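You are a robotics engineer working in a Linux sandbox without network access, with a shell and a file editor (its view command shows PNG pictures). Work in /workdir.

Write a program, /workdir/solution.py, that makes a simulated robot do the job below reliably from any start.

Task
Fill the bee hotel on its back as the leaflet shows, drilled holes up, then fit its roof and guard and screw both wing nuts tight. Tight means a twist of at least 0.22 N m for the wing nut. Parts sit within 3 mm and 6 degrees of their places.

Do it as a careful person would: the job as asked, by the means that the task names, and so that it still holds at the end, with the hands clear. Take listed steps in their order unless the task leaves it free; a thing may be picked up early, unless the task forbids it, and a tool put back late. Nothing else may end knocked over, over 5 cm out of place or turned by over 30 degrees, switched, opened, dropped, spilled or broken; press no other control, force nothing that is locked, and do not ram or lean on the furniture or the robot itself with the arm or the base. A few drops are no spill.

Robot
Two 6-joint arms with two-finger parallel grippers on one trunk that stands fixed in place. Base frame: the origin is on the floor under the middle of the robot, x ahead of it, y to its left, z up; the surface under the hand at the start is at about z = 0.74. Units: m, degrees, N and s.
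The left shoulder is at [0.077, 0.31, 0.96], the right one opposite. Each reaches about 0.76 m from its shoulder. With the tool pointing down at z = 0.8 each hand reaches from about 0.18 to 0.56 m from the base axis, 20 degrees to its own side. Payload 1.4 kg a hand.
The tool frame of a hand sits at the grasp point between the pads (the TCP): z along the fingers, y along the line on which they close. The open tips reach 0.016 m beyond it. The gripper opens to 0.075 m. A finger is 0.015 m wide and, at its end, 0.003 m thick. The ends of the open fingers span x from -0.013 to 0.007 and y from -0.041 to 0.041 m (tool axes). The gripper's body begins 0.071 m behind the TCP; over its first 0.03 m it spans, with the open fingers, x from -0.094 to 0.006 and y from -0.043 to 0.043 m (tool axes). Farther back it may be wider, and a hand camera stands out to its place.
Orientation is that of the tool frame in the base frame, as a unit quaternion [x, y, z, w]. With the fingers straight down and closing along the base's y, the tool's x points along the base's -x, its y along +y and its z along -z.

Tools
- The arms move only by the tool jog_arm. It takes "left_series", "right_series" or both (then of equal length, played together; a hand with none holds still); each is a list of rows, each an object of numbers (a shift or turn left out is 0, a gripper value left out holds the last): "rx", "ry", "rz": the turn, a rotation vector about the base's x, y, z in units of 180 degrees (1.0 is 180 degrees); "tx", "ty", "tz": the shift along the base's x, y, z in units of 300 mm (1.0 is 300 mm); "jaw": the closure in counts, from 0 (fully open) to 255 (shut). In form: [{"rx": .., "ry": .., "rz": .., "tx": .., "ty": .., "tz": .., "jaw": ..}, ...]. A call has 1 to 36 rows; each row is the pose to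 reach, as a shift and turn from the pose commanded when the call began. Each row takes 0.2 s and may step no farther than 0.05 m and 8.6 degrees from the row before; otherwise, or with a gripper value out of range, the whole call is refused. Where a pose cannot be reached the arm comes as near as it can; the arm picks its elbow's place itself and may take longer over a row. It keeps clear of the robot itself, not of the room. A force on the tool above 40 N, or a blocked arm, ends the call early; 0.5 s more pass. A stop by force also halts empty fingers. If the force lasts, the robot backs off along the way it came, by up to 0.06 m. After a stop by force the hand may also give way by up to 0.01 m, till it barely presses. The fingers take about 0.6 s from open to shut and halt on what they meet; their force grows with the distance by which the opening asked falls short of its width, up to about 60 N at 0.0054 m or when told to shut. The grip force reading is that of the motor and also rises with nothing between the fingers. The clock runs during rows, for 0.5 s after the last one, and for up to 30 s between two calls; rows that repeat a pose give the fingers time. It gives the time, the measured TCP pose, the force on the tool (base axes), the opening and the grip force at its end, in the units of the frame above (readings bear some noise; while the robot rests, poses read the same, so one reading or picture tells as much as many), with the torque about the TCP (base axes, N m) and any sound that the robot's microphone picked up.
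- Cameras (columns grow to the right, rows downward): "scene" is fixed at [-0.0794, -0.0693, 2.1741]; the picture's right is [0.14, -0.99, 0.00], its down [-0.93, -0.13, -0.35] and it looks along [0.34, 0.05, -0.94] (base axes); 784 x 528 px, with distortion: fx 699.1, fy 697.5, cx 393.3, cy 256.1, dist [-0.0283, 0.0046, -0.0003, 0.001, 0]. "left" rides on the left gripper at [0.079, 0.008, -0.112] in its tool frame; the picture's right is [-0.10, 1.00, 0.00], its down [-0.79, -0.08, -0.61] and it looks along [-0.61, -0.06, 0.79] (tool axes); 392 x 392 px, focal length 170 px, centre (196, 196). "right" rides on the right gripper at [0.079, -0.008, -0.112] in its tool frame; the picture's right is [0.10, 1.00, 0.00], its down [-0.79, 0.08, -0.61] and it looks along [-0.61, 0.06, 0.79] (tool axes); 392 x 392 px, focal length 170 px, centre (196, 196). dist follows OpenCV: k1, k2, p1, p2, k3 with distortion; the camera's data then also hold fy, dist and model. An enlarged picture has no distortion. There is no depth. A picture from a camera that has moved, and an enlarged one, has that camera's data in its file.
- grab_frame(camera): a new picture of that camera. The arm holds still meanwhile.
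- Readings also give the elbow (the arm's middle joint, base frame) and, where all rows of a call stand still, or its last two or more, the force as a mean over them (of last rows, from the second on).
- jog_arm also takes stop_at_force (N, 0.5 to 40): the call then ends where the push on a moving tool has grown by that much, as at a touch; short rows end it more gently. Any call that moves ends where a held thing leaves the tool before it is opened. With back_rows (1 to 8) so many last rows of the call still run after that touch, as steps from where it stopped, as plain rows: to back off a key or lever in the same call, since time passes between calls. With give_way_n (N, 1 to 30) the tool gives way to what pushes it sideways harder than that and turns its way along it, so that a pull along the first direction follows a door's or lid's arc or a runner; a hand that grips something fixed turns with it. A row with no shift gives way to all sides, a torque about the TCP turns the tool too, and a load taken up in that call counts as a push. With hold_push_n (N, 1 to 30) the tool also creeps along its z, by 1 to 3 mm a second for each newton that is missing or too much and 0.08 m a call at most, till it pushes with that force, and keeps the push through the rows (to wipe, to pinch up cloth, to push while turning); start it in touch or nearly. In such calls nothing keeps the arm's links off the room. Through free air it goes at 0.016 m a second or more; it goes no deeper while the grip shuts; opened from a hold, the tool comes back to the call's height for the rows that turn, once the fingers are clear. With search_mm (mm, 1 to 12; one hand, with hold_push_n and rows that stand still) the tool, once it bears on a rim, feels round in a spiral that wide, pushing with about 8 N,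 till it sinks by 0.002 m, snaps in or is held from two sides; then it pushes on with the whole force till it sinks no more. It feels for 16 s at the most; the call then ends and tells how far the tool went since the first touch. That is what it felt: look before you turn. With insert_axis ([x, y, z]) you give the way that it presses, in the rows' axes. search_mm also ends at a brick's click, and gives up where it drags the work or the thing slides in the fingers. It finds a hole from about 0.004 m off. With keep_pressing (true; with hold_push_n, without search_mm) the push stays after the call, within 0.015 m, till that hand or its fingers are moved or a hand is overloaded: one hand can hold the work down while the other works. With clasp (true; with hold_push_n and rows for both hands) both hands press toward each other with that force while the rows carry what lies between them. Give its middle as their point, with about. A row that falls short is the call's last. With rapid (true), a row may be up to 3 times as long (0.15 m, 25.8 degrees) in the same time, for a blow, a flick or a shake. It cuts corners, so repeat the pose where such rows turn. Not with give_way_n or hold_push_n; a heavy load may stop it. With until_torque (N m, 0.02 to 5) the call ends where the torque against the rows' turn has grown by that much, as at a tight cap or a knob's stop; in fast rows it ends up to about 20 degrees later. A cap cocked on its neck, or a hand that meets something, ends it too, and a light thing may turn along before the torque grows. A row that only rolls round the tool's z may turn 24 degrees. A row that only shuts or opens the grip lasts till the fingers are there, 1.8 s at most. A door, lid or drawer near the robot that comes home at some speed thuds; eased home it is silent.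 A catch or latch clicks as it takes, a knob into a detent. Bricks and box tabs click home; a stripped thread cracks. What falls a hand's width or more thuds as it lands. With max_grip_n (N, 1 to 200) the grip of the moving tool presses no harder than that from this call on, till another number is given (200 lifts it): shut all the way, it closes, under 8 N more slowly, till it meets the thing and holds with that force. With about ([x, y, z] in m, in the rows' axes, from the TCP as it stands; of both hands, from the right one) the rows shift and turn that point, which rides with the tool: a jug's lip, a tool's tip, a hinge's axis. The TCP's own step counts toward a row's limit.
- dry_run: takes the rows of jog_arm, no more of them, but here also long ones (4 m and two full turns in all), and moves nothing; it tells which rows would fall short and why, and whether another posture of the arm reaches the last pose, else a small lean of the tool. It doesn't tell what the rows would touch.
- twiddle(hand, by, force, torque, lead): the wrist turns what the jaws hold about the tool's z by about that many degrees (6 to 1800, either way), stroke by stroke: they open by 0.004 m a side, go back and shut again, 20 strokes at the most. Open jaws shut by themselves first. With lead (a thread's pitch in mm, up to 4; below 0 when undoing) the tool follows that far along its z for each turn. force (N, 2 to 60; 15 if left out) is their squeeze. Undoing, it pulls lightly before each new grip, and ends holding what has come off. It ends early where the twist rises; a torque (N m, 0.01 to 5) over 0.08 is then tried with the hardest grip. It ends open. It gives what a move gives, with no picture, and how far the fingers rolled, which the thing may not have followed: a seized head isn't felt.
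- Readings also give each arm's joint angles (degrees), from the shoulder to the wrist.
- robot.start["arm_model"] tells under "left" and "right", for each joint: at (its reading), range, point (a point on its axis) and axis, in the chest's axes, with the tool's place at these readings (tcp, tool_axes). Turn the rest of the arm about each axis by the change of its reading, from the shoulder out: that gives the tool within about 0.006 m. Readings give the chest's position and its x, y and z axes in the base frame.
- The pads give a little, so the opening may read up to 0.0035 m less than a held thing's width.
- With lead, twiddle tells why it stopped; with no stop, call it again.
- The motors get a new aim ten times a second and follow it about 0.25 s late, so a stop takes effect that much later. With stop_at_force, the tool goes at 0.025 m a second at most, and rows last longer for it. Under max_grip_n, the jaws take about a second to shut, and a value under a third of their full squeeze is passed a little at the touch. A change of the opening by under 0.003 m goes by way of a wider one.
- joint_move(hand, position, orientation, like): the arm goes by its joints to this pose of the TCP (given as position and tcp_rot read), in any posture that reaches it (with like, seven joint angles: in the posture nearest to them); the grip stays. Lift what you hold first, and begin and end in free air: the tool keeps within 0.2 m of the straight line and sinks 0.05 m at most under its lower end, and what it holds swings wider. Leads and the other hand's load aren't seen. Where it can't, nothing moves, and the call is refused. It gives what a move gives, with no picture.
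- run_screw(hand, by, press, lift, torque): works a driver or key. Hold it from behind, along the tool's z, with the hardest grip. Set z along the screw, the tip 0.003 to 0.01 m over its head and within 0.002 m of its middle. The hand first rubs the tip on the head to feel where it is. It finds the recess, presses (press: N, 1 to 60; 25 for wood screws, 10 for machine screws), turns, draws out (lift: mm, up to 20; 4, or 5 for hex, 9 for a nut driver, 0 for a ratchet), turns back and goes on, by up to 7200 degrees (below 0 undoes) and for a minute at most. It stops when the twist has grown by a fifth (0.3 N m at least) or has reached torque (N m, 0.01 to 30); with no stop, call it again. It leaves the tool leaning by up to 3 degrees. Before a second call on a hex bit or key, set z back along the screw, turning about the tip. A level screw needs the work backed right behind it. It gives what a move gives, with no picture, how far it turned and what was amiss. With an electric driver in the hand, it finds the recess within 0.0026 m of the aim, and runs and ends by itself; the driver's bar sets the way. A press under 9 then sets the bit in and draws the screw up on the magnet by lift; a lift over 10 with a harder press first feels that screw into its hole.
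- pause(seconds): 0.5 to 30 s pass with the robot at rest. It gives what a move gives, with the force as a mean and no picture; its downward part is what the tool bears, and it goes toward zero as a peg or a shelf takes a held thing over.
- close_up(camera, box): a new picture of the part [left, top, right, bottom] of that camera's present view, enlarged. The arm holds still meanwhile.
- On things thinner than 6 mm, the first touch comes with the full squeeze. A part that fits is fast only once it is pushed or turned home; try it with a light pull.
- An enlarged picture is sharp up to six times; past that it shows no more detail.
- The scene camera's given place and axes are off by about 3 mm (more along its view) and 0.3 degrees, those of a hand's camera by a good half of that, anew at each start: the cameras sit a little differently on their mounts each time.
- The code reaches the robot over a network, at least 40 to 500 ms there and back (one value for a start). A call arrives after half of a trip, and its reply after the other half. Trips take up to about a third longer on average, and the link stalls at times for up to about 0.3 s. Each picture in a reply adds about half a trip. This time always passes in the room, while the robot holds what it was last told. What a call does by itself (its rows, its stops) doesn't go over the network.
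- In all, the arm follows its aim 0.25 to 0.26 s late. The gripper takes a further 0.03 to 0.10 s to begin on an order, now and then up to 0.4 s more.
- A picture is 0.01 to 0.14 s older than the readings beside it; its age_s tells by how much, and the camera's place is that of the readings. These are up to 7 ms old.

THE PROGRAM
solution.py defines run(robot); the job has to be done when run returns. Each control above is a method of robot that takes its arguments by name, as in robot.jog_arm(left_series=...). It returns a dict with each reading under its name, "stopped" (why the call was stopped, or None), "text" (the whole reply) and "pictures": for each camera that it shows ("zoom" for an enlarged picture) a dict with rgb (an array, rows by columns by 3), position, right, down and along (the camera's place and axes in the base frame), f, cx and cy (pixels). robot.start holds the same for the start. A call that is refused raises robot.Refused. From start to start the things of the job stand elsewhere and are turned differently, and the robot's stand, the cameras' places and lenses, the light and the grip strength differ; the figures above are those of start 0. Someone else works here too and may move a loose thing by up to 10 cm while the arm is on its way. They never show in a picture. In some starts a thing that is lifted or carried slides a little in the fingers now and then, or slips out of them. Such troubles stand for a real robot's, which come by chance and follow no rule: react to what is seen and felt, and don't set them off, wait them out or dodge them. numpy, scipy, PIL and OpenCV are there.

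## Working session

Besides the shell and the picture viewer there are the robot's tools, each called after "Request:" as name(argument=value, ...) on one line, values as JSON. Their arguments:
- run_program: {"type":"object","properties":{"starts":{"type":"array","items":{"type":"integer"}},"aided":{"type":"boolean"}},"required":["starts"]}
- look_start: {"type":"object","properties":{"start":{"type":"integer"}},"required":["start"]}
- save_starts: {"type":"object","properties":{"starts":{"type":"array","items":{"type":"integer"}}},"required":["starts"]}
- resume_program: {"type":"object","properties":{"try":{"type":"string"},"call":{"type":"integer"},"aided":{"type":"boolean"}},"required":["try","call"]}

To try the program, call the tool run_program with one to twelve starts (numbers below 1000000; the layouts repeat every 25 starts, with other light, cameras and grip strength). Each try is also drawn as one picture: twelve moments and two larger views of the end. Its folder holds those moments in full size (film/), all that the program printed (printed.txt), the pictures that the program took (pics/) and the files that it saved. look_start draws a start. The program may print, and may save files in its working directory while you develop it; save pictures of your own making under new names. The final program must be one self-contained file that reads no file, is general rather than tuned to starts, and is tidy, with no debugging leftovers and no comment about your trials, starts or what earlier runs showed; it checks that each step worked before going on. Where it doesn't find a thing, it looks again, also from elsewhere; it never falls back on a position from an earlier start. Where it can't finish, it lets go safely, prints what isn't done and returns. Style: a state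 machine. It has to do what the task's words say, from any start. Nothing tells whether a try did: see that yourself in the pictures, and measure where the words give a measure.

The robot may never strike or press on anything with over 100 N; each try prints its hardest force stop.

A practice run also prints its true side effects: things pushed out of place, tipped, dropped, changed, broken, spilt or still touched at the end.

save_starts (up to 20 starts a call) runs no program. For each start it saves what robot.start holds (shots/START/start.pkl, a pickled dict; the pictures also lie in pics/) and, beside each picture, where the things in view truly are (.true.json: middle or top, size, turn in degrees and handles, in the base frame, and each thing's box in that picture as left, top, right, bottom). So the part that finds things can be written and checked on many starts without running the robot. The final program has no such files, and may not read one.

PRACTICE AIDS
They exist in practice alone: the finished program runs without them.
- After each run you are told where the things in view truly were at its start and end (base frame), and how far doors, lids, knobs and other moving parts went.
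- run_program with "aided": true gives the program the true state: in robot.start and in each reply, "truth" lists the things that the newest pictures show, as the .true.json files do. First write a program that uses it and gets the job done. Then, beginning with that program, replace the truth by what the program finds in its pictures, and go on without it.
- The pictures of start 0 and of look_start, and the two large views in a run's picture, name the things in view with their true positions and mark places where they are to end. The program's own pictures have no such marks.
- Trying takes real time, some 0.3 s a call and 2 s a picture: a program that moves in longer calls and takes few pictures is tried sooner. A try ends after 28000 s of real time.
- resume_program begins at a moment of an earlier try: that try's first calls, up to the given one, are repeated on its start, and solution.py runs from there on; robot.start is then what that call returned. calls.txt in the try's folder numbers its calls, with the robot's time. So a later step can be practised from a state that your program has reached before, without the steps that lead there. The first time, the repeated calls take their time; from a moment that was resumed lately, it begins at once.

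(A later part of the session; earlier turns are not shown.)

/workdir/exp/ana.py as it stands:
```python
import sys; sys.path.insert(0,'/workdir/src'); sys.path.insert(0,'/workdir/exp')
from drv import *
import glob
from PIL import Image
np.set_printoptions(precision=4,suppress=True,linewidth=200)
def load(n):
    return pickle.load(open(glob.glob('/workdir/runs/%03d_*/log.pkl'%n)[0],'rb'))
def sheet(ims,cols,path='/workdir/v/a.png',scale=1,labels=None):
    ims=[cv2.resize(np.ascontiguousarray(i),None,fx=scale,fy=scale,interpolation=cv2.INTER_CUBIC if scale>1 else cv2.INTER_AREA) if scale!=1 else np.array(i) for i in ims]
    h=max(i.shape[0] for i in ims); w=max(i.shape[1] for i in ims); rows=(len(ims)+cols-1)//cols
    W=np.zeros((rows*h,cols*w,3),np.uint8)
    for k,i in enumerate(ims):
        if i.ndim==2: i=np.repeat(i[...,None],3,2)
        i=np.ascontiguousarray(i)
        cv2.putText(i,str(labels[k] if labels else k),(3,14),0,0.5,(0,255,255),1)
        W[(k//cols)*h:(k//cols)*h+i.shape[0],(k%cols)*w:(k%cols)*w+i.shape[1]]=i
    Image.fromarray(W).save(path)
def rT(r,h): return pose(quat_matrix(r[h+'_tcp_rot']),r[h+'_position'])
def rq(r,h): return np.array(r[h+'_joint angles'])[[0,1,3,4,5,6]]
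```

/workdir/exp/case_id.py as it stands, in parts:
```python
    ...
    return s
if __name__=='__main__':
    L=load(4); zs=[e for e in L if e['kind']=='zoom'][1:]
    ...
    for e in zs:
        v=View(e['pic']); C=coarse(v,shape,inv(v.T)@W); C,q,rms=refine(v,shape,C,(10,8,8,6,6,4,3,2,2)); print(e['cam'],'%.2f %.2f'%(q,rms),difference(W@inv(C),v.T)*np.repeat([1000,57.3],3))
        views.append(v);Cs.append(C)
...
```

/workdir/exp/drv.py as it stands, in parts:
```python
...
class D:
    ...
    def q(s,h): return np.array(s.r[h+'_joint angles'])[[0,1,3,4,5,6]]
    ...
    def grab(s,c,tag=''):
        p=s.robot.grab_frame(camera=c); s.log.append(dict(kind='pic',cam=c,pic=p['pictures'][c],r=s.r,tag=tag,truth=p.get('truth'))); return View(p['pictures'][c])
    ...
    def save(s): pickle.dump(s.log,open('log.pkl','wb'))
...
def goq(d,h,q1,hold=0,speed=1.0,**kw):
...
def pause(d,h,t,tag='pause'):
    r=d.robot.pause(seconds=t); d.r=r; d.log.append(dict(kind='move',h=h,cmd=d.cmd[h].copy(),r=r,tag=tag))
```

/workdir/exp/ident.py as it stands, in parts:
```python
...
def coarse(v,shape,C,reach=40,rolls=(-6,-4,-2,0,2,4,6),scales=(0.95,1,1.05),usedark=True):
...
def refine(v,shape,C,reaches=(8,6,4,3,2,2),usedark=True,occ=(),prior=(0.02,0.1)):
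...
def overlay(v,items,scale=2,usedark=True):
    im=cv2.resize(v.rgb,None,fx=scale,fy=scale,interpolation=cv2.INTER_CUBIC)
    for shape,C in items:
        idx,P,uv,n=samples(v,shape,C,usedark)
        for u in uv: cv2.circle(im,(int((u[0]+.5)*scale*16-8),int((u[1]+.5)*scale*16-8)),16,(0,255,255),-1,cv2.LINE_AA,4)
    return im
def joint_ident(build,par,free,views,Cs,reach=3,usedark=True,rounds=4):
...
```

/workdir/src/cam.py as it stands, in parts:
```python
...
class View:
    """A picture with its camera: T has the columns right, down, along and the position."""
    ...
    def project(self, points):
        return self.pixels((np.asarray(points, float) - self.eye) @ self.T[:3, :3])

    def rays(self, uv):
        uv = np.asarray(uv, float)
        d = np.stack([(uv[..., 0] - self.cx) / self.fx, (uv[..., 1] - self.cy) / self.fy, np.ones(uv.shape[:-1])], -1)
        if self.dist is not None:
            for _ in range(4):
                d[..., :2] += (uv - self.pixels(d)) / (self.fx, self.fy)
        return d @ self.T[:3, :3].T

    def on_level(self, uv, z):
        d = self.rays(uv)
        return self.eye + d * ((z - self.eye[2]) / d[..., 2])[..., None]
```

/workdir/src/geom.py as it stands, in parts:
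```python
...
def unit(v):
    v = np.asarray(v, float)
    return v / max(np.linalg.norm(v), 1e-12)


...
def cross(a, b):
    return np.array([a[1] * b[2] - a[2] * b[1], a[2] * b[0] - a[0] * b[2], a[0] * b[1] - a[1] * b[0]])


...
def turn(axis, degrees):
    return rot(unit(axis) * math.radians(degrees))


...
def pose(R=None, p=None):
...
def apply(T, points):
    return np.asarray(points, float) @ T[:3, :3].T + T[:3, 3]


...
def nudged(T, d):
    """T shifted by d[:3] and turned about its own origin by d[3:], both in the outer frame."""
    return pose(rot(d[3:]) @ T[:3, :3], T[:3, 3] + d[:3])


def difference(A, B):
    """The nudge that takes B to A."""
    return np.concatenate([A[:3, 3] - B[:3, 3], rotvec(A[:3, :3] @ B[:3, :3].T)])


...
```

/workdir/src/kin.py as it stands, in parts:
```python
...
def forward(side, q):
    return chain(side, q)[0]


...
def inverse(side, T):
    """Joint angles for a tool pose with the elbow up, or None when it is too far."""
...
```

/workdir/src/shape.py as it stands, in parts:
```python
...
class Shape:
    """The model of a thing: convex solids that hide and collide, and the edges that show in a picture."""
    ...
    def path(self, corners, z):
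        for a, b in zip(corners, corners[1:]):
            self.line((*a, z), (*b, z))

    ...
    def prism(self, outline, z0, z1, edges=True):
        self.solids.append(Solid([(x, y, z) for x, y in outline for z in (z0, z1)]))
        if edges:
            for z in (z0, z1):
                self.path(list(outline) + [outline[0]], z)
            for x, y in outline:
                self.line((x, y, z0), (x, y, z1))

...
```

View /workdir/start0/pics/000_scene.png

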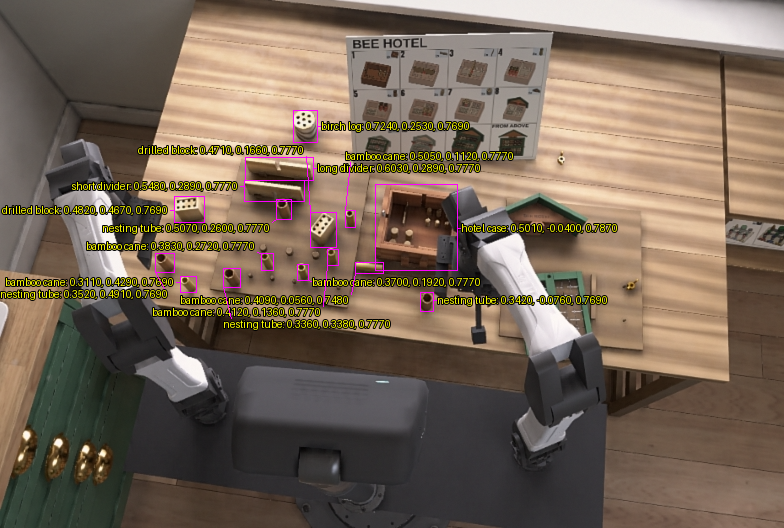

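View /workdir/v/a.png

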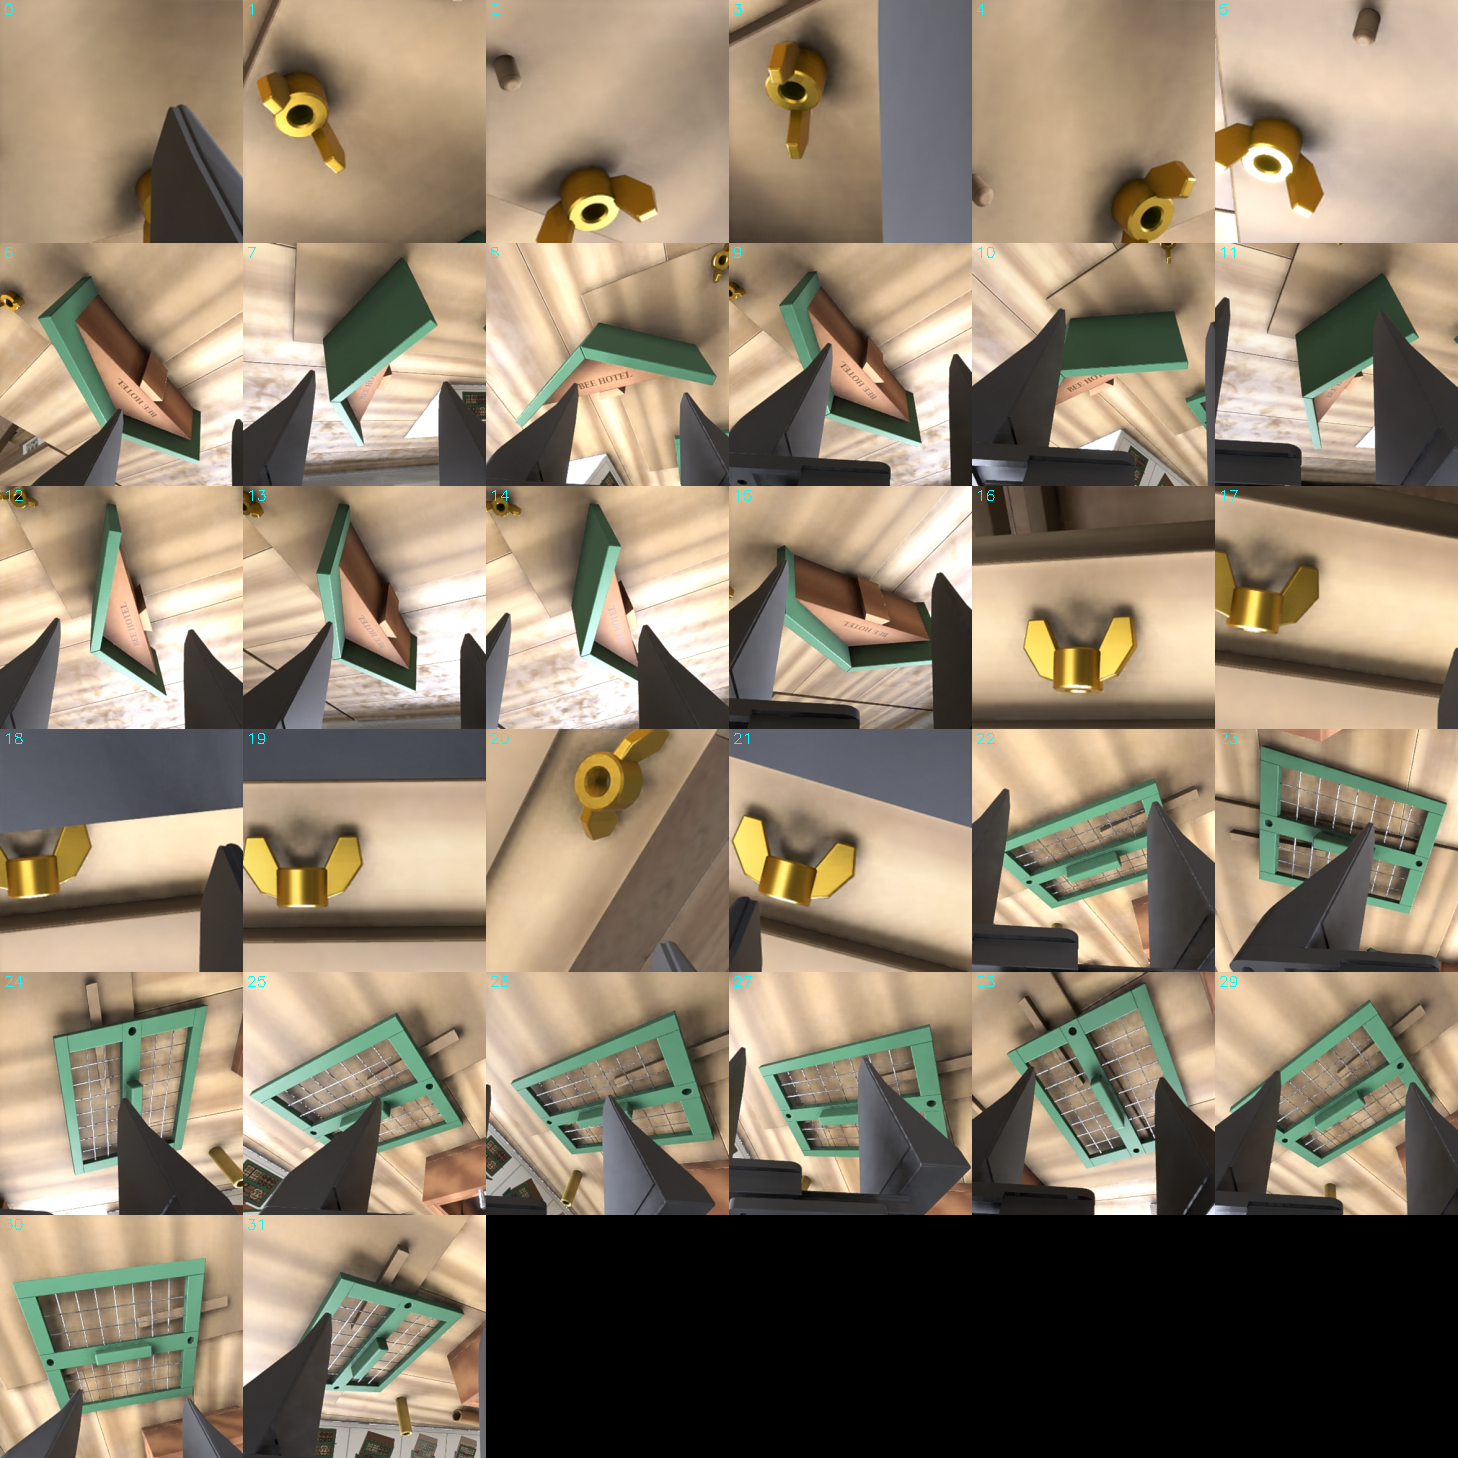

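```bash
cd /workdir/exp && cat > t5.py <<'E'
from ana import *
L=load(9); zs=[e for e in L if e['kind']=='zoom']
def grid(im,s=2):
    im=cv2.resize(im,None,fx=s,fy=s,interpolation=cv2.INTER_CUBIC)
    return im
sheet([grid(zs[i]['pic']['rgb']) for i in (6,15,8,30)],2)
E
python3 t5.py
```

```text
(no output)
```

View /workdir/v/a.png

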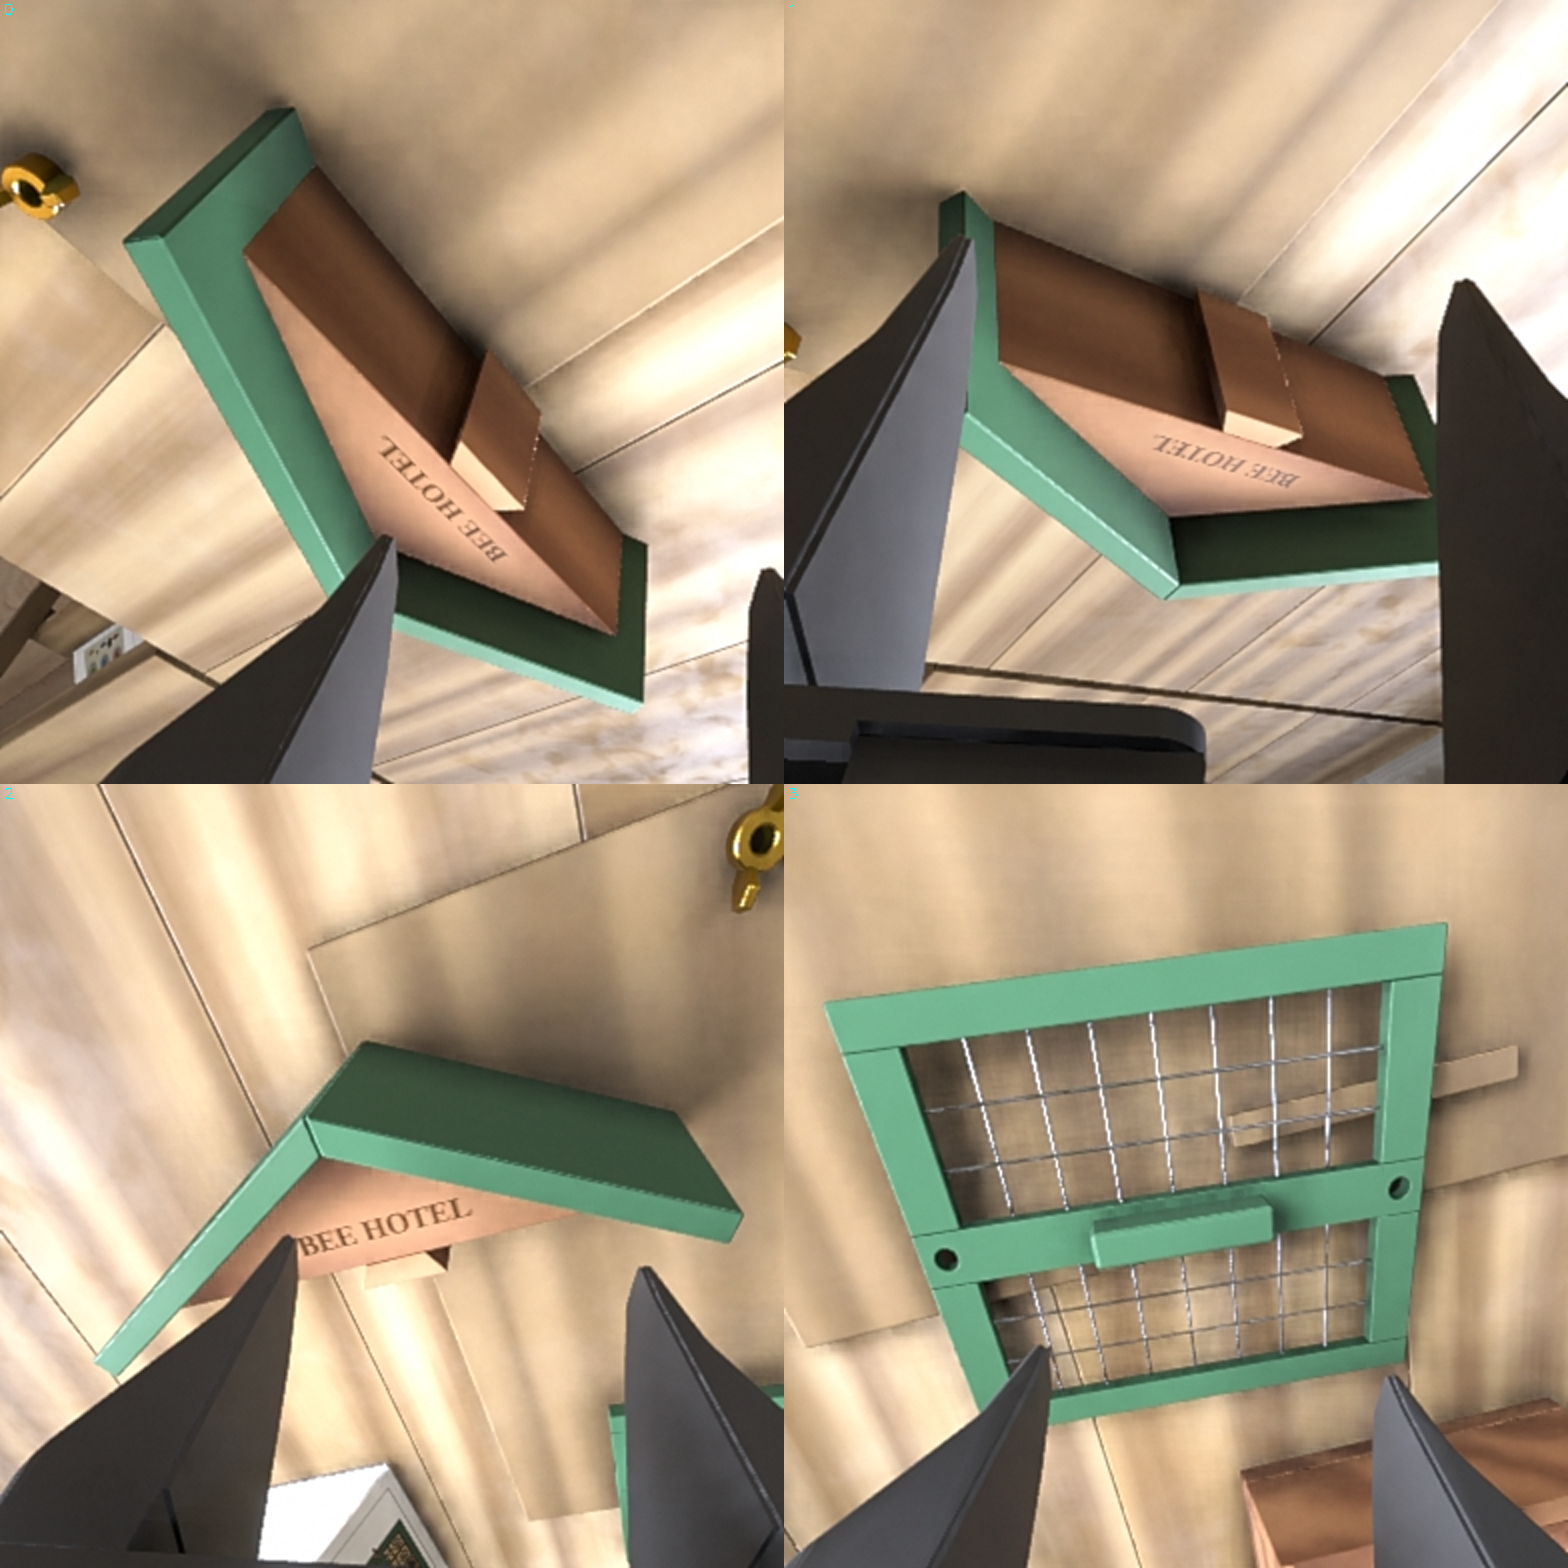

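```bash
cd /workdir/exp && cat >> ident.py <<'E'
OFF7={'right':vec(-0.3,0,0.7,2.5,-0.5,-1.35),'left':vec(-0.3,0,0.4,0.45,-0.25,-1.9)}
def cview(e,off=OFF7):
    v=View(e['pic']); h=e['cam']; q=rq(e['r'],h); T=rT(e['r'],h); q=inverse(h,T)
    v.T=forward(h,q+off[h])@inv(T)@v.T
    return v
def tri(vs,uvs):
    A=np.zeros((3,3)); b=np.zeros(3)
    for v,uv in zip(vs,uvs):
        d=unit(v.rays(np.array(uv,float))); M=np.eye(3)-np.outer(d,d); A+=M; b+=M@v.eye
    return np.linalg.solve(A,b)
E
cat > t5.py <<'E'
from ident import *
L=load(9); zs=[e for e in L if e['kind']=='zoom']
a,b,c,g=[cview(zs[i]) for i in (6,15,8,30)]
A=lambda x,y:(x/2,y/2); B=lambda x,y:((x-784)/2,y/2); C=lambda x,y:(x/2,(y-784)/2)
P=dict(gAt=tri([a,b],[A(245,257),B(1001,362)]),gAb=tri([a,b],[A(316,167),B(996,222)]),gBt=tri([a,b],[A(615,634),B(1430,496)]),gBb=tri([a,b],[A(622,538),B(1386,377)]),
 tAt=tri([a,b],[A(457,440),B(1224,411)]),tAb=tri([a,b],[A(487,351),B(1199,290)]),tBt=tri([a,b],[A(524,510),B(1301,438)]),eAb=tri([a,b],[A(292,108),B(964,191)]),
 apexo=tri([b,c],[B(1170,599),C(308,1117)]),apexi=tri([b,c],[B(1179,585),C(319,1157)]),eBti=tri([a,c],[A(643,702),C(117,1378)]),eAto=tri([a,c],[A(125,240),C(742,1213)]),eAti=tri([a,c],[A(162,238),C(729,1242)]))
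o=(P['gAb']+P['gBb'])/2; x=unit(P['gBb']-P['gAb']); z=unit(P['gAt']-P['gAb']+P['gBt']-P['gBb']); y=unit(cross(z,x)); W=pose(np.array([x,y,cross(x,y)]).T,o)
print(W)
for k,p in P.items(): print(k,apply(inv(W),p)*1000)
G=lambda x,y:((x-784)/2,(y-784)/2)
for n,uv in dict(c1=G(826,1002),c2=G(1447,923),c3=G(1405,1363),h1=G(945,1259),h2=G(1399,1188),i1=G(901,1046),i2=G(1391,981),b1=G(958,1228),b2=G(980,1283)).items(): print(n,g.on_level(np.array(uv),0.762))
E
python3 t5.py
```

```text
[[ 0.9705  0.1425  0.1942  0.64  ]
 [-0.1458  0.9893  0.0026 -0.4796]
 [-0.1918 -0.0309  0.981   0.6675]
 [ 0.      0.      0.      1.    ]]
gAt [-159.0524    0.4864   74.104 ]
gAb [-142.0123   -0.       -0.    ]
gBt [118.5039  -0.4864  86.1444]
gBb [142.0123   0.      -0.    ]
tAt [-66.4688  15.0614  82.891 ]
tAb [-46.6909  14.5435  12.0323]
tBt [-15.316   14.6097  84.5616]
eAb [-160.3672    6.7564   -1.3551]
apexo [-108.5609   -9.7346  150.6605]
apexi [-110.4152   -0.719   150.8852]
eBti [-22.8964  64.1065 181.0013]
eAto [-207.5683   25.6081  138.1077]
eAti [-204.8019   33.557   139.0149]
c1 [ 0.5074 -0.2996  0.762 ]
c2 [ 0.3245 -0.288   0.762 ]
c3 [ 0.3441 -0.1486  0.762 ]
h1 [ 0.5017 -0.2263  0.762 ]
h2 [ 0.3433 -0.2155  0.762 ]
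i1 [ 0.4918 -0.2861  0.762 ]
i2 [ 0.3429 -0.2765  0.762 ]
b1 [ 0.4942 -0.2347  0.762 ]
b2 [ 0.4935 -0.2162  0.762 ]
```

```bash
cd /workdir/exp && cat > t5.py <<'E'
from ident import *
L=load(9); zs=[e for e in L if e['kind']=='zoom']
a,b,c,g=[cview(zs[i]) for i in (6,15,8,30)]
A=lambda x,y:vec(x/2,y/2); B=lambda x,y:vec((x-784)/2,y/2); C=lambda x,y:vec(x/2,(y-784)/2)
def up(v,p,uv):
    d=v.rays(uv); t=((p-v.eye)[:2]@d[:2])/(d[:2]@d[:2]); return v.eye+t*d
print(a.eye,b.eye,c.eye)
for v,pts in ((a,dict(gA=(A(316,167),A(245,257)),gB=(A(622,538),A(615,634)),tA=(A(487,351),A(457,440)),tB=(A(540,411),A(524,510)),eA=(A(292,108),A(162,238)),eB=(A(647,545),A(643,702)))),
   (b,dict(gA=(B(996,222),B(1001,362)),gB=(B(1386,377),B(1430,496)),tA=(B(1199,290),B(1224,411)),tB=(B(1269,318),B(1301,438)))),
   (c,dict(ap=(C(364,1041),C(308,1117)),eAo=(C(676,1112),C(742,1213))))):
    for k,(lo,hi) in pts.items():
        p=v.on_level(lo,0.748); print(k,p,up(v,p,hi))
E
python3 t5.py
```

```text
[ 0.482  -0.2925  0.9902] [ 0.3955 -0.2509  0.978 ] [ 0.5    -0.508   0.9992]
gA [ 0.4991 -0.4277  0.748 ] [ 0.4973 -0.4279  0.8074]
gB [ 0.6875 -0.4347  0.748 ] [ 0.687  -0.4354  0.8061]
tA [ 0.5763 -0.4242  0.748 ] [ 0.5744 -0.4255  0.8013]
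tB [ 0.6084 -0.4237  0.748 ] [ 0.6086 -0.4235  0.8052]
eA [ 0.4852 -0.4208  0.748 ] [ 0.4819 -0.4208  0.8335]
eB [ 0.698  -0.4269  0.748 ] [ 0.6979 -0.4269  0.8374]
gA [ 0.4817 -0.4211  0.748 ] [ 0.482  -0.421   0.8065]
gB [ 0.6552 -0.4224  0.748 ] [ 0.655  -0.4227  0.8061]
tA [ 0.5565 -0.4166  0.748 ] [ 0.556  -0.4171  0.8022]
tB [ 0.5884 -0.4166  0.748 ] [ 0.5879 -0.4172  0.8032]
ap [ 0.5599 -0.4762  0.748 ] [ 0.5591 -0.4747  0.8354]
eAo [ 0.4573 -0.4213  0.748 ] [ 0.4586 -0.4206  0.8352]
```

```bash
cd /workdir/exp && cat > roof_id.py <<'E'
from ident import *
par=dict(gw=.087,ga=.044,gt=.058,bt=.087,th=.008,ex=.098,tw=.016,tn=.011,td=.009,tt=.056,tb=0.0001)
def build(p):
    globals().update(p); s=Shape()
    s.prism([(-gw,0),(gw,0),(0,ga)],0,gt)
    s.prism([(-tn,0),(-tw,-td),(tw,-td),(tn,0)],tb,tt)
    n=unit([ga,gw])
    for a in (-1,1):
        e=vec(ex,ga-ga*ex/gw); o=e+n*th
        s.prism([(0,ga),(a*e[0],e[1]),(a*o[0],o[1]),(0,ga+th/n[1])],0,bt)
    return s
if __name__=='__main__':
    L=load(9); zs=[e for e in L if e['kind']=='zoom' and e['tag']=='roof']
    W=pose(turn(Z,179),vec(0.572,-0.422,0.748)); shape=build(par); views=[];Cs=[]
    for e in zs:
        v=cview(e); C=coarse(v,shape,inv(v.T)@W,reach=30,scales=(.92,.96,1,1.04,1.08)); C,q,rms=refine(v,shape,C,(10,8,8,6,6,4,3,2,2),prior=(.005,.02)); print('%.2f %.2f'%(q,rms),difference(v.T@C,W)*np.repeat([1000,57.3],3))
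        views.append(v);Cs.append(C)
    free=[k for k in par if k not in ('gt','tb')]
    for r in (6,4,3,2): joint_ident(build,par,free,views,Cs,reach=r,rounds=2)
    shape=build(par)
    for v,C in zip(views,Cs): print(refine(v,shape,C,(2,))[1:],difference(v.T@C,W)*np.repeat([1000,57.3],3))
    sheet([overlay(views[i],[(shape,Cs[i])],scale=1.5) for i in (0,2,9,7)],2)
E
python3 roof_id.py
```

```text
0.49 0.26 [11.1158  0.994  15.3805 -0.7196 -2.3272  0.5533]
0.51 0.33 [-19.2738   1.6899   4.1547   1.2902   1.641    1.95  ]
0.56 0.24 [-10.4034  -0.7124   8.1651  -1.0791   0.2363   2.1551]
0.52 0.25 [-5.1738  1.5416  2.5957 -0.4162  0.4908  0.4008]
0.65 0.21 [-15.0391  -4.4216   3.7625  -0.0251   0.492   -0.2085]
0.55 0.30 [-17.4501  -3.4324   5.1118  -1.7403  -0.5791   1.3904]
0.56 0.28 [-15.194    2.8269   5.8214  -1.1784   2.4382   0.6514]
0.55 0.27 [-7.0988  2.4607  0.5697 -0.1596  0.6187  0.1845]
0.45 0.24 [-18.1624   2.1019   5.2318  -0.6116   2.2089   0.2117]
0.53 0.26 [-5.4109  1.2508  0.6881  0.3491  0.7019  0.1072]
gw=84.41(0.30) ga=44.64(0.15) bt=83.99(0.12) th=8.89(0.05) ex=95.82(0.31) tw=15.42(0.13) tn=9.99(0.18) td=8.54(0.07) tt=57.28(0.17)
gw=83.73(0.27) ga=44.54(0.14) bt=83.72(0.11) th=8.95(0.05) ex=95.01(0.29) tw=15.22(0.12) tn=9.82(0.17) td=8.68(0.07) tt=57.92(0.14)
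gw=83.66(0.28) ga=44.50(0.15) bt=83.67(0.12) th=8.95(0.05) ex=94.86(0.29) tw=15.19(0.12) tn=9.87(0.17) td=8.71(0.07) tt=58.02(0.15)
gw=83.72(0.30) ga=44.47(0.15) bt=83.63(0.12) th=8.94(0.06) ex=94.82(0.30) tw=15.19(0.13) tn=9.92(0.19) td=8.70(0.08) tt=58.00(0.16)
(0.8538461538461538, 0.23150792726888672) [ 7.8302  4.3184 21.1549 -1.688  -2.2694  0.4152]
(0.8366013071895425, 0.20344137387667974) [-17.4741  -0.8465   6.106   -1.011    0.1626   0.4793]
(0.7738853503184714, 0.219950737256067) [-13.6674  -1.2752   7.519   -1.041    0.3776   0.8727]
(0.8605898123324397, 0.17194623355887434) [-8.9446  3.9106  8.6313 -1.0858  0.3626  0.3958]
(0.7039106145251397, 0.17202952273986558) [-18.0489  -4.9419   8.1391  -0.7066   0.4405   0.675 ]
(0.7317073170731707, 0.18704094685516368) [-18.6585  -2.2084   6.6412  -1.0705   0.3543   0.3371]
(0.8722891566265061, 0.20670185125547003) [-12.5471   2.9365   8.4055  -1.1583   0.8024   0.6472]
(0.8300492610837439, 0.19523327489121575) [-13.5396   5.5504   7.1737  -1.2097   0.0834   0.4048]
(0.75, 0.20003729251760488) [-15.3345   2.845    6.5434  -1.1888   0.5041   0.7073]
(0.8191214470284238, 0.21755648213329234) [-11.7839   6.6296   7.9773  -1.384    0.1764   0.4173]
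```

```bash
cd /workdir/exp && cat >> ident.py <<'E'
def scale_fit(es,Cs,W,fit_off=True,off0=OFF7):
    def f(x):
        out=[]
        for e,C in zip(es,Cs):
            off={e['cam']:off0[e['cam']]+x[7:13]}; C2=C.copy(); C2[:3,3]*=x[6]
            d=difference(cview(e,off).T@C2,nudged(W,x[:6])); out.append(d*np.repeat([1000,57.3*4],3))
        return np.concatenate(out+[x[7:13]/(1 if fit_off else 1e-4)])
    x0=np.zeros(13); x0[6]=1; r=least_squares(f,x0,loss='soft_l1',x_scale=[.001]*3+[.01]*4+[1]*6)
    print('scale',r.x[6],'off',r.x[7:],'W',r.x[:6]); print(np.round(r.fun[:-6].reshape(-1,6),1)); return r.x
E
cat >> roof_id.py <<'E'
    x=scale_fit(zs,Cs,W); print({k:round(v*x[6]*1000,2) for k,v in par.items()})
    print([np.round(rq(e['r'],'right')) for e in zs[:3]], [e['r']['stopped'] for e in zs])
E
python3 roof_id.py | tail -14
```

```text
(0.8191214470284238, 0.21755648213329234) [-11.7839   6.6296   7.9773  -1.384    0.1764   0.4173]
scale 1.0368375086696215 off [ 0.2757  0.0716 -0.4432  0.0397 -0.9691  0.6558] W [-0.003   0.0084  0.0012 -0.004  -0.0049  0.0054]
[[ 18.   -0.6  12.2  -1.7 -10.3  -0.2]
 [ -2.7   0.4   0.6   0.4  -0.4  -0.1]
 [ -4.8   0.4  -1.5   0.4   0.5   1. ]
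 [  1.5  -0.9  -0.3   0.2   0.6  -1. ]
 [ -4.4  -1.9   0.2   1.1   0.2  -0.1]
 [ -1.9  -0.4   0.8  -0.4  -0.3  -1.3]
 [  0.5   1.1  -0.4  -0.2   2.    0.2]
 [  0.7   1.3  -0.6   0.4  -0.8   0.4]
 [  0.1   1.3  -0.4  -0.3   0.5   0.8]
 [  1.3  -0.7  -0.   -0.4  -0.2   0. ]]
{'gw': np.float64(86.8), 'ga': np.float64(46.11), 'gt': np.float64(60.14), 'bt': np.float64(86.71), 'th': np.float64(9.27), 'ex': np.float64(98.31), 'tw': np.float64(15.74), 'tn': np.float64(10.29), 'td': np.float64(9.02), 'tt': np.float64(60.13), 'tb': np.float64(0.1)}
[array([ -5.,  59.,  32.,  73., 103.,  36.]), array([-26.,  42.,  66.,  61.,  70., -34.]), array([-10.,  52.,  50.,  70.,  94., -77.])] [None, None, None, None, None, None, None, None, None, None]
```

View /workdir/v/a.png

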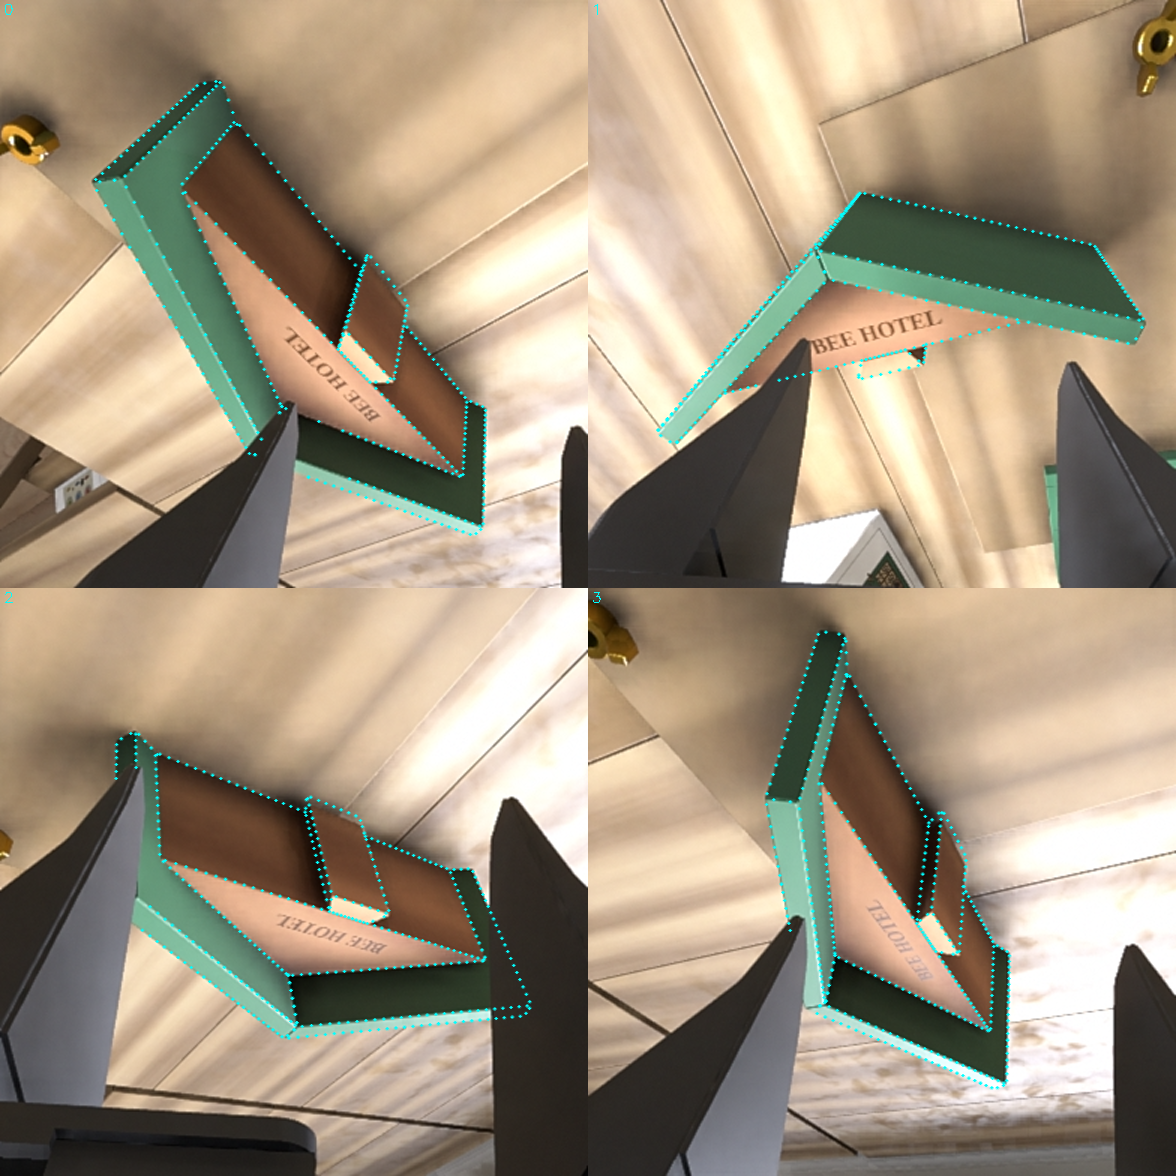

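```bash
cd /workdir/exp && cat > t5.py <<'E'
from ident import *
L=load(9)
ims=[]
idx=[i for i,e in enumerate(L) if e['kind']=='zoom' and e['tag']=='roof']
for i in idx[:4]:
    for e in L[i-4:i]:
        if e['kind']=='move': print(i,np.round(rq(e['r'],'right'),1),np.round(difference(rT(e['r'],'right'),e['cmd'])*np.repeat([1000,57.3],3),1),e['r']['right_ft_force'],e['r']['clock'])
    e=L[i-1]; v=cview(e); print(e['pic'].get('age_s'),np.round(difference(View(e['pic']).T,View(L[i]['pic']).T)*np.repeat([1000,57.3],3),1))
    xs,ys=np.meshgrid(np.arange(.68,.38,-.0007),np.arange(-.3,-.6,-.0007),indexing='ij')
    uv=v.project(np.stack([xs,ys,0*xs+.748],-1)).astype(np.float32)
    ims.append(cv2.remap(v.rgb,uv[...,0],uv[...,1],cv2.INTER_CUBIC))
sheet(ims,4,scale=.9)
E
python3 t5.py
```

```text
34 [-23.4   7.5 124.7  30.3  93.7 -22.3] [ 0.4 -0.1  0.3  0.2 -0.5 -0.3] [-1.1, -0.6, 0.1] 37.6
34 [ -5.4  59.1  31.6  73.2 103.3  35.7] [ 5.1 -1.2  9.9 -0.2 -1.7  0.3] [-7.3, 0.1, -1.8] 40.0
0.101 [ 0.2  0.  -0.2 -0.  -0.1 -0. ]
38 [ -5.4  60.3  30.2  74.  103.3  35.6] [ 4.9 -1.2  5.5 -0.1 -1.1  0.2] [-2.3, -0.2, -1.5] 41.5
38 [-26.   42.2  65.6  61.   70.2 -33.7] [ 0.  -0.7 -1.2  0.1  0.3 -0.1] [2.0, -0.3, -0.2] 44.0
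0.127 [ 0.  0.  0.  0. -0.  0.]
42 [-26.   42.2  65.6  61.   70.2 -33.7] [-0.1 -0.6 -1.3  0.2  0.3 -0.2] [2.0, -1.2, 1.5] 45.6
42 [-10.1  52.5  50.4  70.5  93.5 -76.6] [-0.4 -0.1  1.3  0.1 -0.5 -0.3] [-2.8, -0.2, 0.3] 48.2
0.107 [0. 0. 0. 0. 0. 0.]
46 [-10.1  52.5  50.4  70.5  93.5 -76.6] [-0.4 -0.1  1.4  0.1 -0.5 -0.3] [-1.7, 1.0, 0.2] 49.7
46 [-10.7  59.6  35.9  79.5  90.2  29.4] [-0.7 -0.1  1.  -0.3  0.1  0.3] [-7.5, 1.2, -2.3] 53.2
0.101 [ 0.  -0.2  0.   0.   0.  -0. ]
```

```bash
cd /workdir/exp && cat > t5.py <<'E'
from ident import *
L=load(9)
print(rT(L[33]['r'],'right'))
sheet([L[0]['r']['pictures']['scene']['rgb'],L[33]['pic']['rgb']],2)
E
python3 t5.py; ls ../runs/009_start7/film; cat ../runs/009_start7/printed.txt | tail -5
```

```text
[[-0.6874  0.6822  0.2491  0.5818]
 [ 0.6333  0.731  -0.2542 -0.3624]
 [-0.3555 -0.017  -0.9345  0.9111]
 [ 0.      0.      0.      1.    ]]
00_0s.png
01_10s.png
02_21s.png
03_42s.png
04_53s.png
05_65s.png
06_76s.png
07_88s.png
08_98s.png
09_116s.png
10_129s.png
11_140s.png
right hand out of reach, approached as far as the arm can row 8 (row 8: the arm would meet the robot's body; short by 0.028 m and 7.0 degrees)
right hand out of reach, approached as far as the arm can row 3 (row 3: the arm would meet the robot's body; short by 0.008 m and 4.0 degrees)
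right hand out of reach, approached as far as the arm can row 2 (row 2: the arm would meet the robot's body; short by 0.019 m and 3.0 degrees)
right hand out of reach, approached as far as the arm can row 13 (row 13: the arm would meet the robot's body; short by 0.01 m and 7.0 degrees)
set()
```

View /workdir/v/a.png

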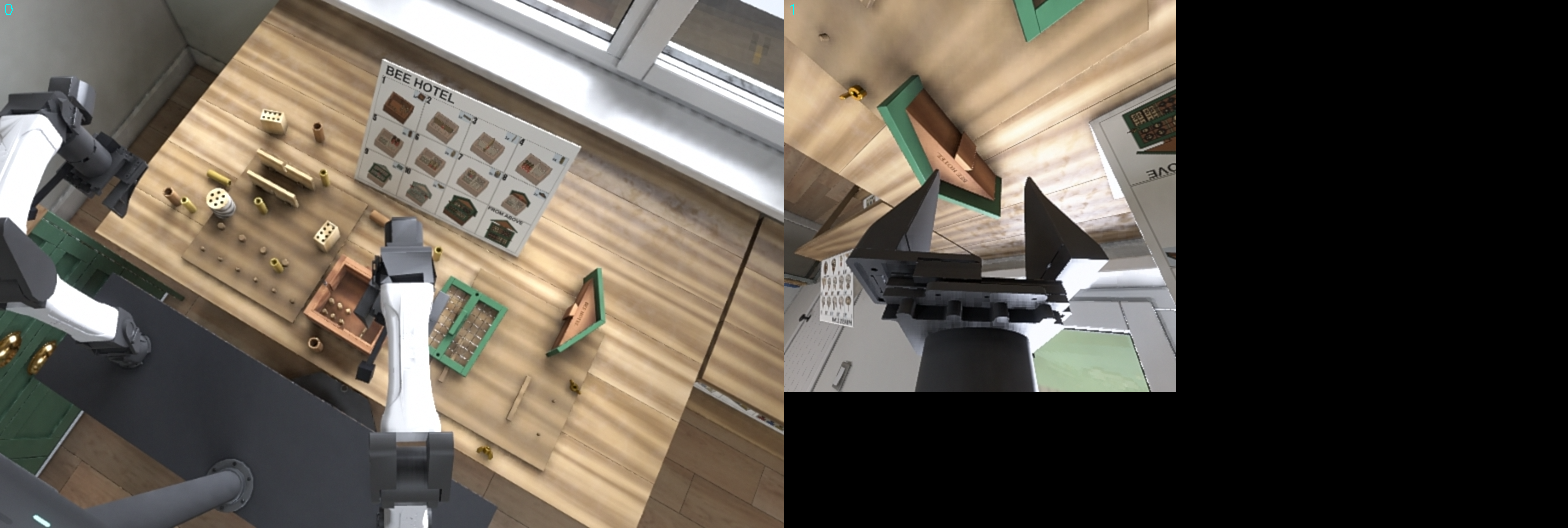

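```bash
cd /workdir/exp && cat > t5.py <<'E'
from ident import *
L=load(9)
ims=[]
idx=[i for i,e in enumerate(L) if e['kind']=='zoom' and e['tag']=='roof']
for i in idx[:4]:
    e=L[i-1]; v=cview(e)
    xs,ys=np.meshgrid(np.arange(.68,.33,-.001),np.arange(-.25,-.6,-.001),indexing='ij')
    uv=v.project(np.stack([xs,ys,0*xs+.748],-1)).astype(np.float32)
    im=cv2.remap(v.rgb,uv[...,0],uv[...,1],cv2.INTER_CUBIC); im[::50]=255; im[:,::50]=255
    ims.append(im)
sheet(ims,4)
E
python3 t5.py
```

```text
(no output)
```

View /workdir/v/a.png

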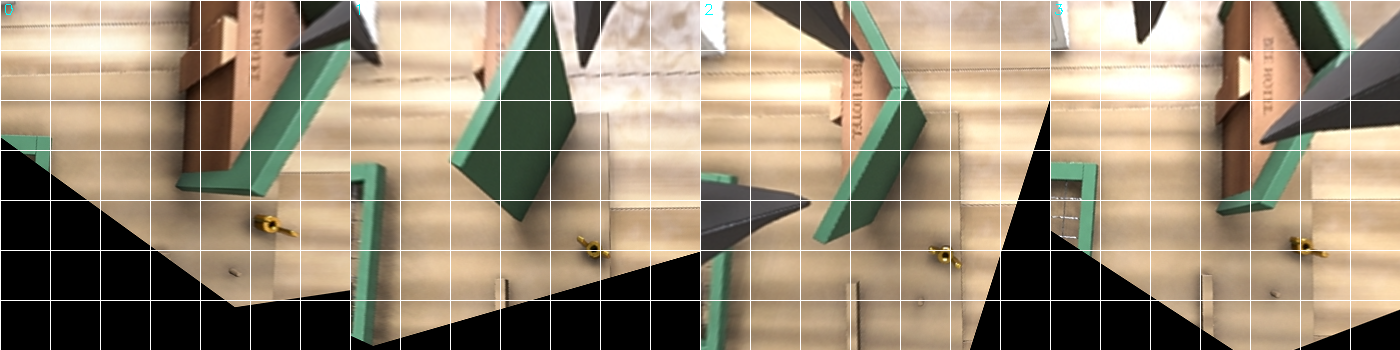

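```bash
cd /workdir/exp && cat > t5.py <<'E'
from ident import *
L=load(9)
for i,e in enumerate(L):
    if e['kind']=='pic' and e['tag']=='full':
        T=rT(e['r'],'right'); M=inv(T)@View(e['pic']).T
        if i<60: print(i,np.round(M[:3,3]*1000,1),np.round(difference(T,L[i-1]['cmd'])*np.repeat([1000,57.3],3),1), np.round(rq(e['r'],'right')-inverse('right',L[i-1]['cmd']),2))
print(L[32]['r']['text'])
E
python3 t5.py; sed -n 30,40p ../runs/009_start7/calls.txt | cut -c1-200
```

```text
9 [  78.5   -7.9 -112.8] [-0.4  1.4 -0.3  0.2  0.1  0.3] [ 0.08  0.03  0.02  0.14 -0.14 -0.19]
13 [  79.1   -8.2 -112.9] [ 2.4  0.5  1.4  0.  -0.4 -0. ] [ 0.17  0.1  -0.5   0.23 -0.28  0.12]
17 [  79.7   -7.  -112.9] [-0.8 -2.8 -0.7  0.1  0.3 -0.1] [-0.5   0.54 -0.45  0.39  0.03 -0.38]
21 [  79.2   -8.  -113.1] [ 0.1  1.2  0.5  0.2 -0.3  0.1] [ 0.04 -0.31  0.27  0.02 -0.26  0.13]
25 [  78.5   -7.9 -113.1] [-1.5 -0.  -1.9  0.1  0.6  0.1] [-0.07  0.28 -0.14  0.37  0.16 -0.3 ]
29 [  79.4   -8.3 -112.9] [ 0.4 -0.1  0.3  0.2 -0.5 -0.3] [-0.22 -0.18  0.17 -0.31 -0.37  0.16]
33 [  80.1   -8.9 -113.3] [ 5.1 -1.2  9.9 -0.2 -1.7  0.3] [-0.11 -0.13 -1.69  0.18 -0.07 -0.28]
37 [  79.5   -7.5 -113.2] [ 0.  -0.7 -1.2  0.1  0.3 -0.1] [-0.02  0.41 -0.43  0.32  0.09  0.13]
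41 [  79.3   -7.7 -112.7] [-0.4 -0.1  1.3  0.1 -0.5 -0.3] [-0.06 -0.68  0.84 -0.63 -0.3   0.18]
45 [  78.7   -8.3 -113. ] [-0.7 -0.1  1.  -0.3  0.1  0.3] [ 0.   -0.1   0.05  0.16  0.19 -0.24]
49 [  79.5   -7.6 -112.7] [ 0.7  1.4 -3.1  0.1  0.7 -0.3] [ 0.22  1.03 -1.04  0.74  0.22  0.58]
53 [  79.2   -7.8 -113.5] [-0.4  0.4 -3.6  0.2  0.7  0.3] [ 0.08  0.84 -0.69  0.58  0.19 -0.14]
57 [  79.    -7.8 -112.5] [ 0.5 -0.7  4.  -0.1 -0.7  0. ] [-0.09 -0.83  0.55 -0.48 -0.18 -0.03]
clock: 40.0
left_position: [0.2622, 0.4615, 0.9805]
left_tcp_rot: [-0.001, 1.0, 0.004, -0.001]
left_ft_force: [0.4, 0.0, 0.0]
left_wrist_torque: [0.02, 0.01, 0.02]
left_finger_gap: 0.0747
left_grasp_force: 0.1
left_joint angles: [-33.1, 4.7, 0.0, 99.6, 75.6, 90.4, -33.0]
left_elbow: [0.0943, 0.3236, 1.2232]
right_position: [0.5818, -0.3624, 0.9111]
right_tcp_rot: [0.359, 0.915, -0.074, 0.165]
right_ft_force: [-7.3, 0.1, -1.8]
right_wrist_torque: [0.01, -0.09, 0.03]
right_finger_gap: 0.0753
right_grasp_force: 0.0
right_joint angles: [-5.4, 59.1, 0.0, 31.6, 73.2, 103.3, 35.7]
right_elbow: [0.3045, -0.3256, 1.0963]
right joints allow a turn about the tool's z of: [80.0, -10.0]
chest position: [-0.0, -0.0, 0.9598]
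chest axes: [[1.0, 0.0, 0.0], [0.0, 1.0, 0.0], [0.0, 0.0, 1.0]]
30 36.6 s close_up
31 37.6 s jog_arm
32 40.0 s jog_arm
33 40.2 s grab_frame
34 40.5 s close_up
35 41.5 s jog_arm
36 44.0 s jog_arm
37 44.3 s grab_frame
38 44.6 s close_up
39 45.6 s jog_arm
40 48.2 s jog_arm
```

```bash
cd /workdir && cat > solution.py <<'E'
import sys; sys.path.insert(0,'/workdir/exp')
from drv import *
def run(robot):
    d=D(robot); h='right'
    print(d.q(h), robot.start['clock'])
    for k in range(4):
        d.grab(h,'a'); d.grab(h,'a'); pause(d,h,0.5); print(d.r['clock'],d.q(h),d.r['right_ft_force'])
    T=d.T(h); q1=inverse(h,T); q0=vec(-23.4,7.5,124.7,30.3,93.7,-22.3)
    for speed in (1,0.5):
        goq(d,h,q0,speed=speed); d.grab(h,'b'); goq(d,h,q1,speed=speed,hold=1); print(d.r['clock'],d.q(h),d.r['right_ft_force'])
        for k in range(3):
            d.grab(h,'a'); pause(d,h,0.5); print(d.r['clock'],d.q(h),d.r['right_ft_force'])
    d.save()
E
```

```text
(no output)
```

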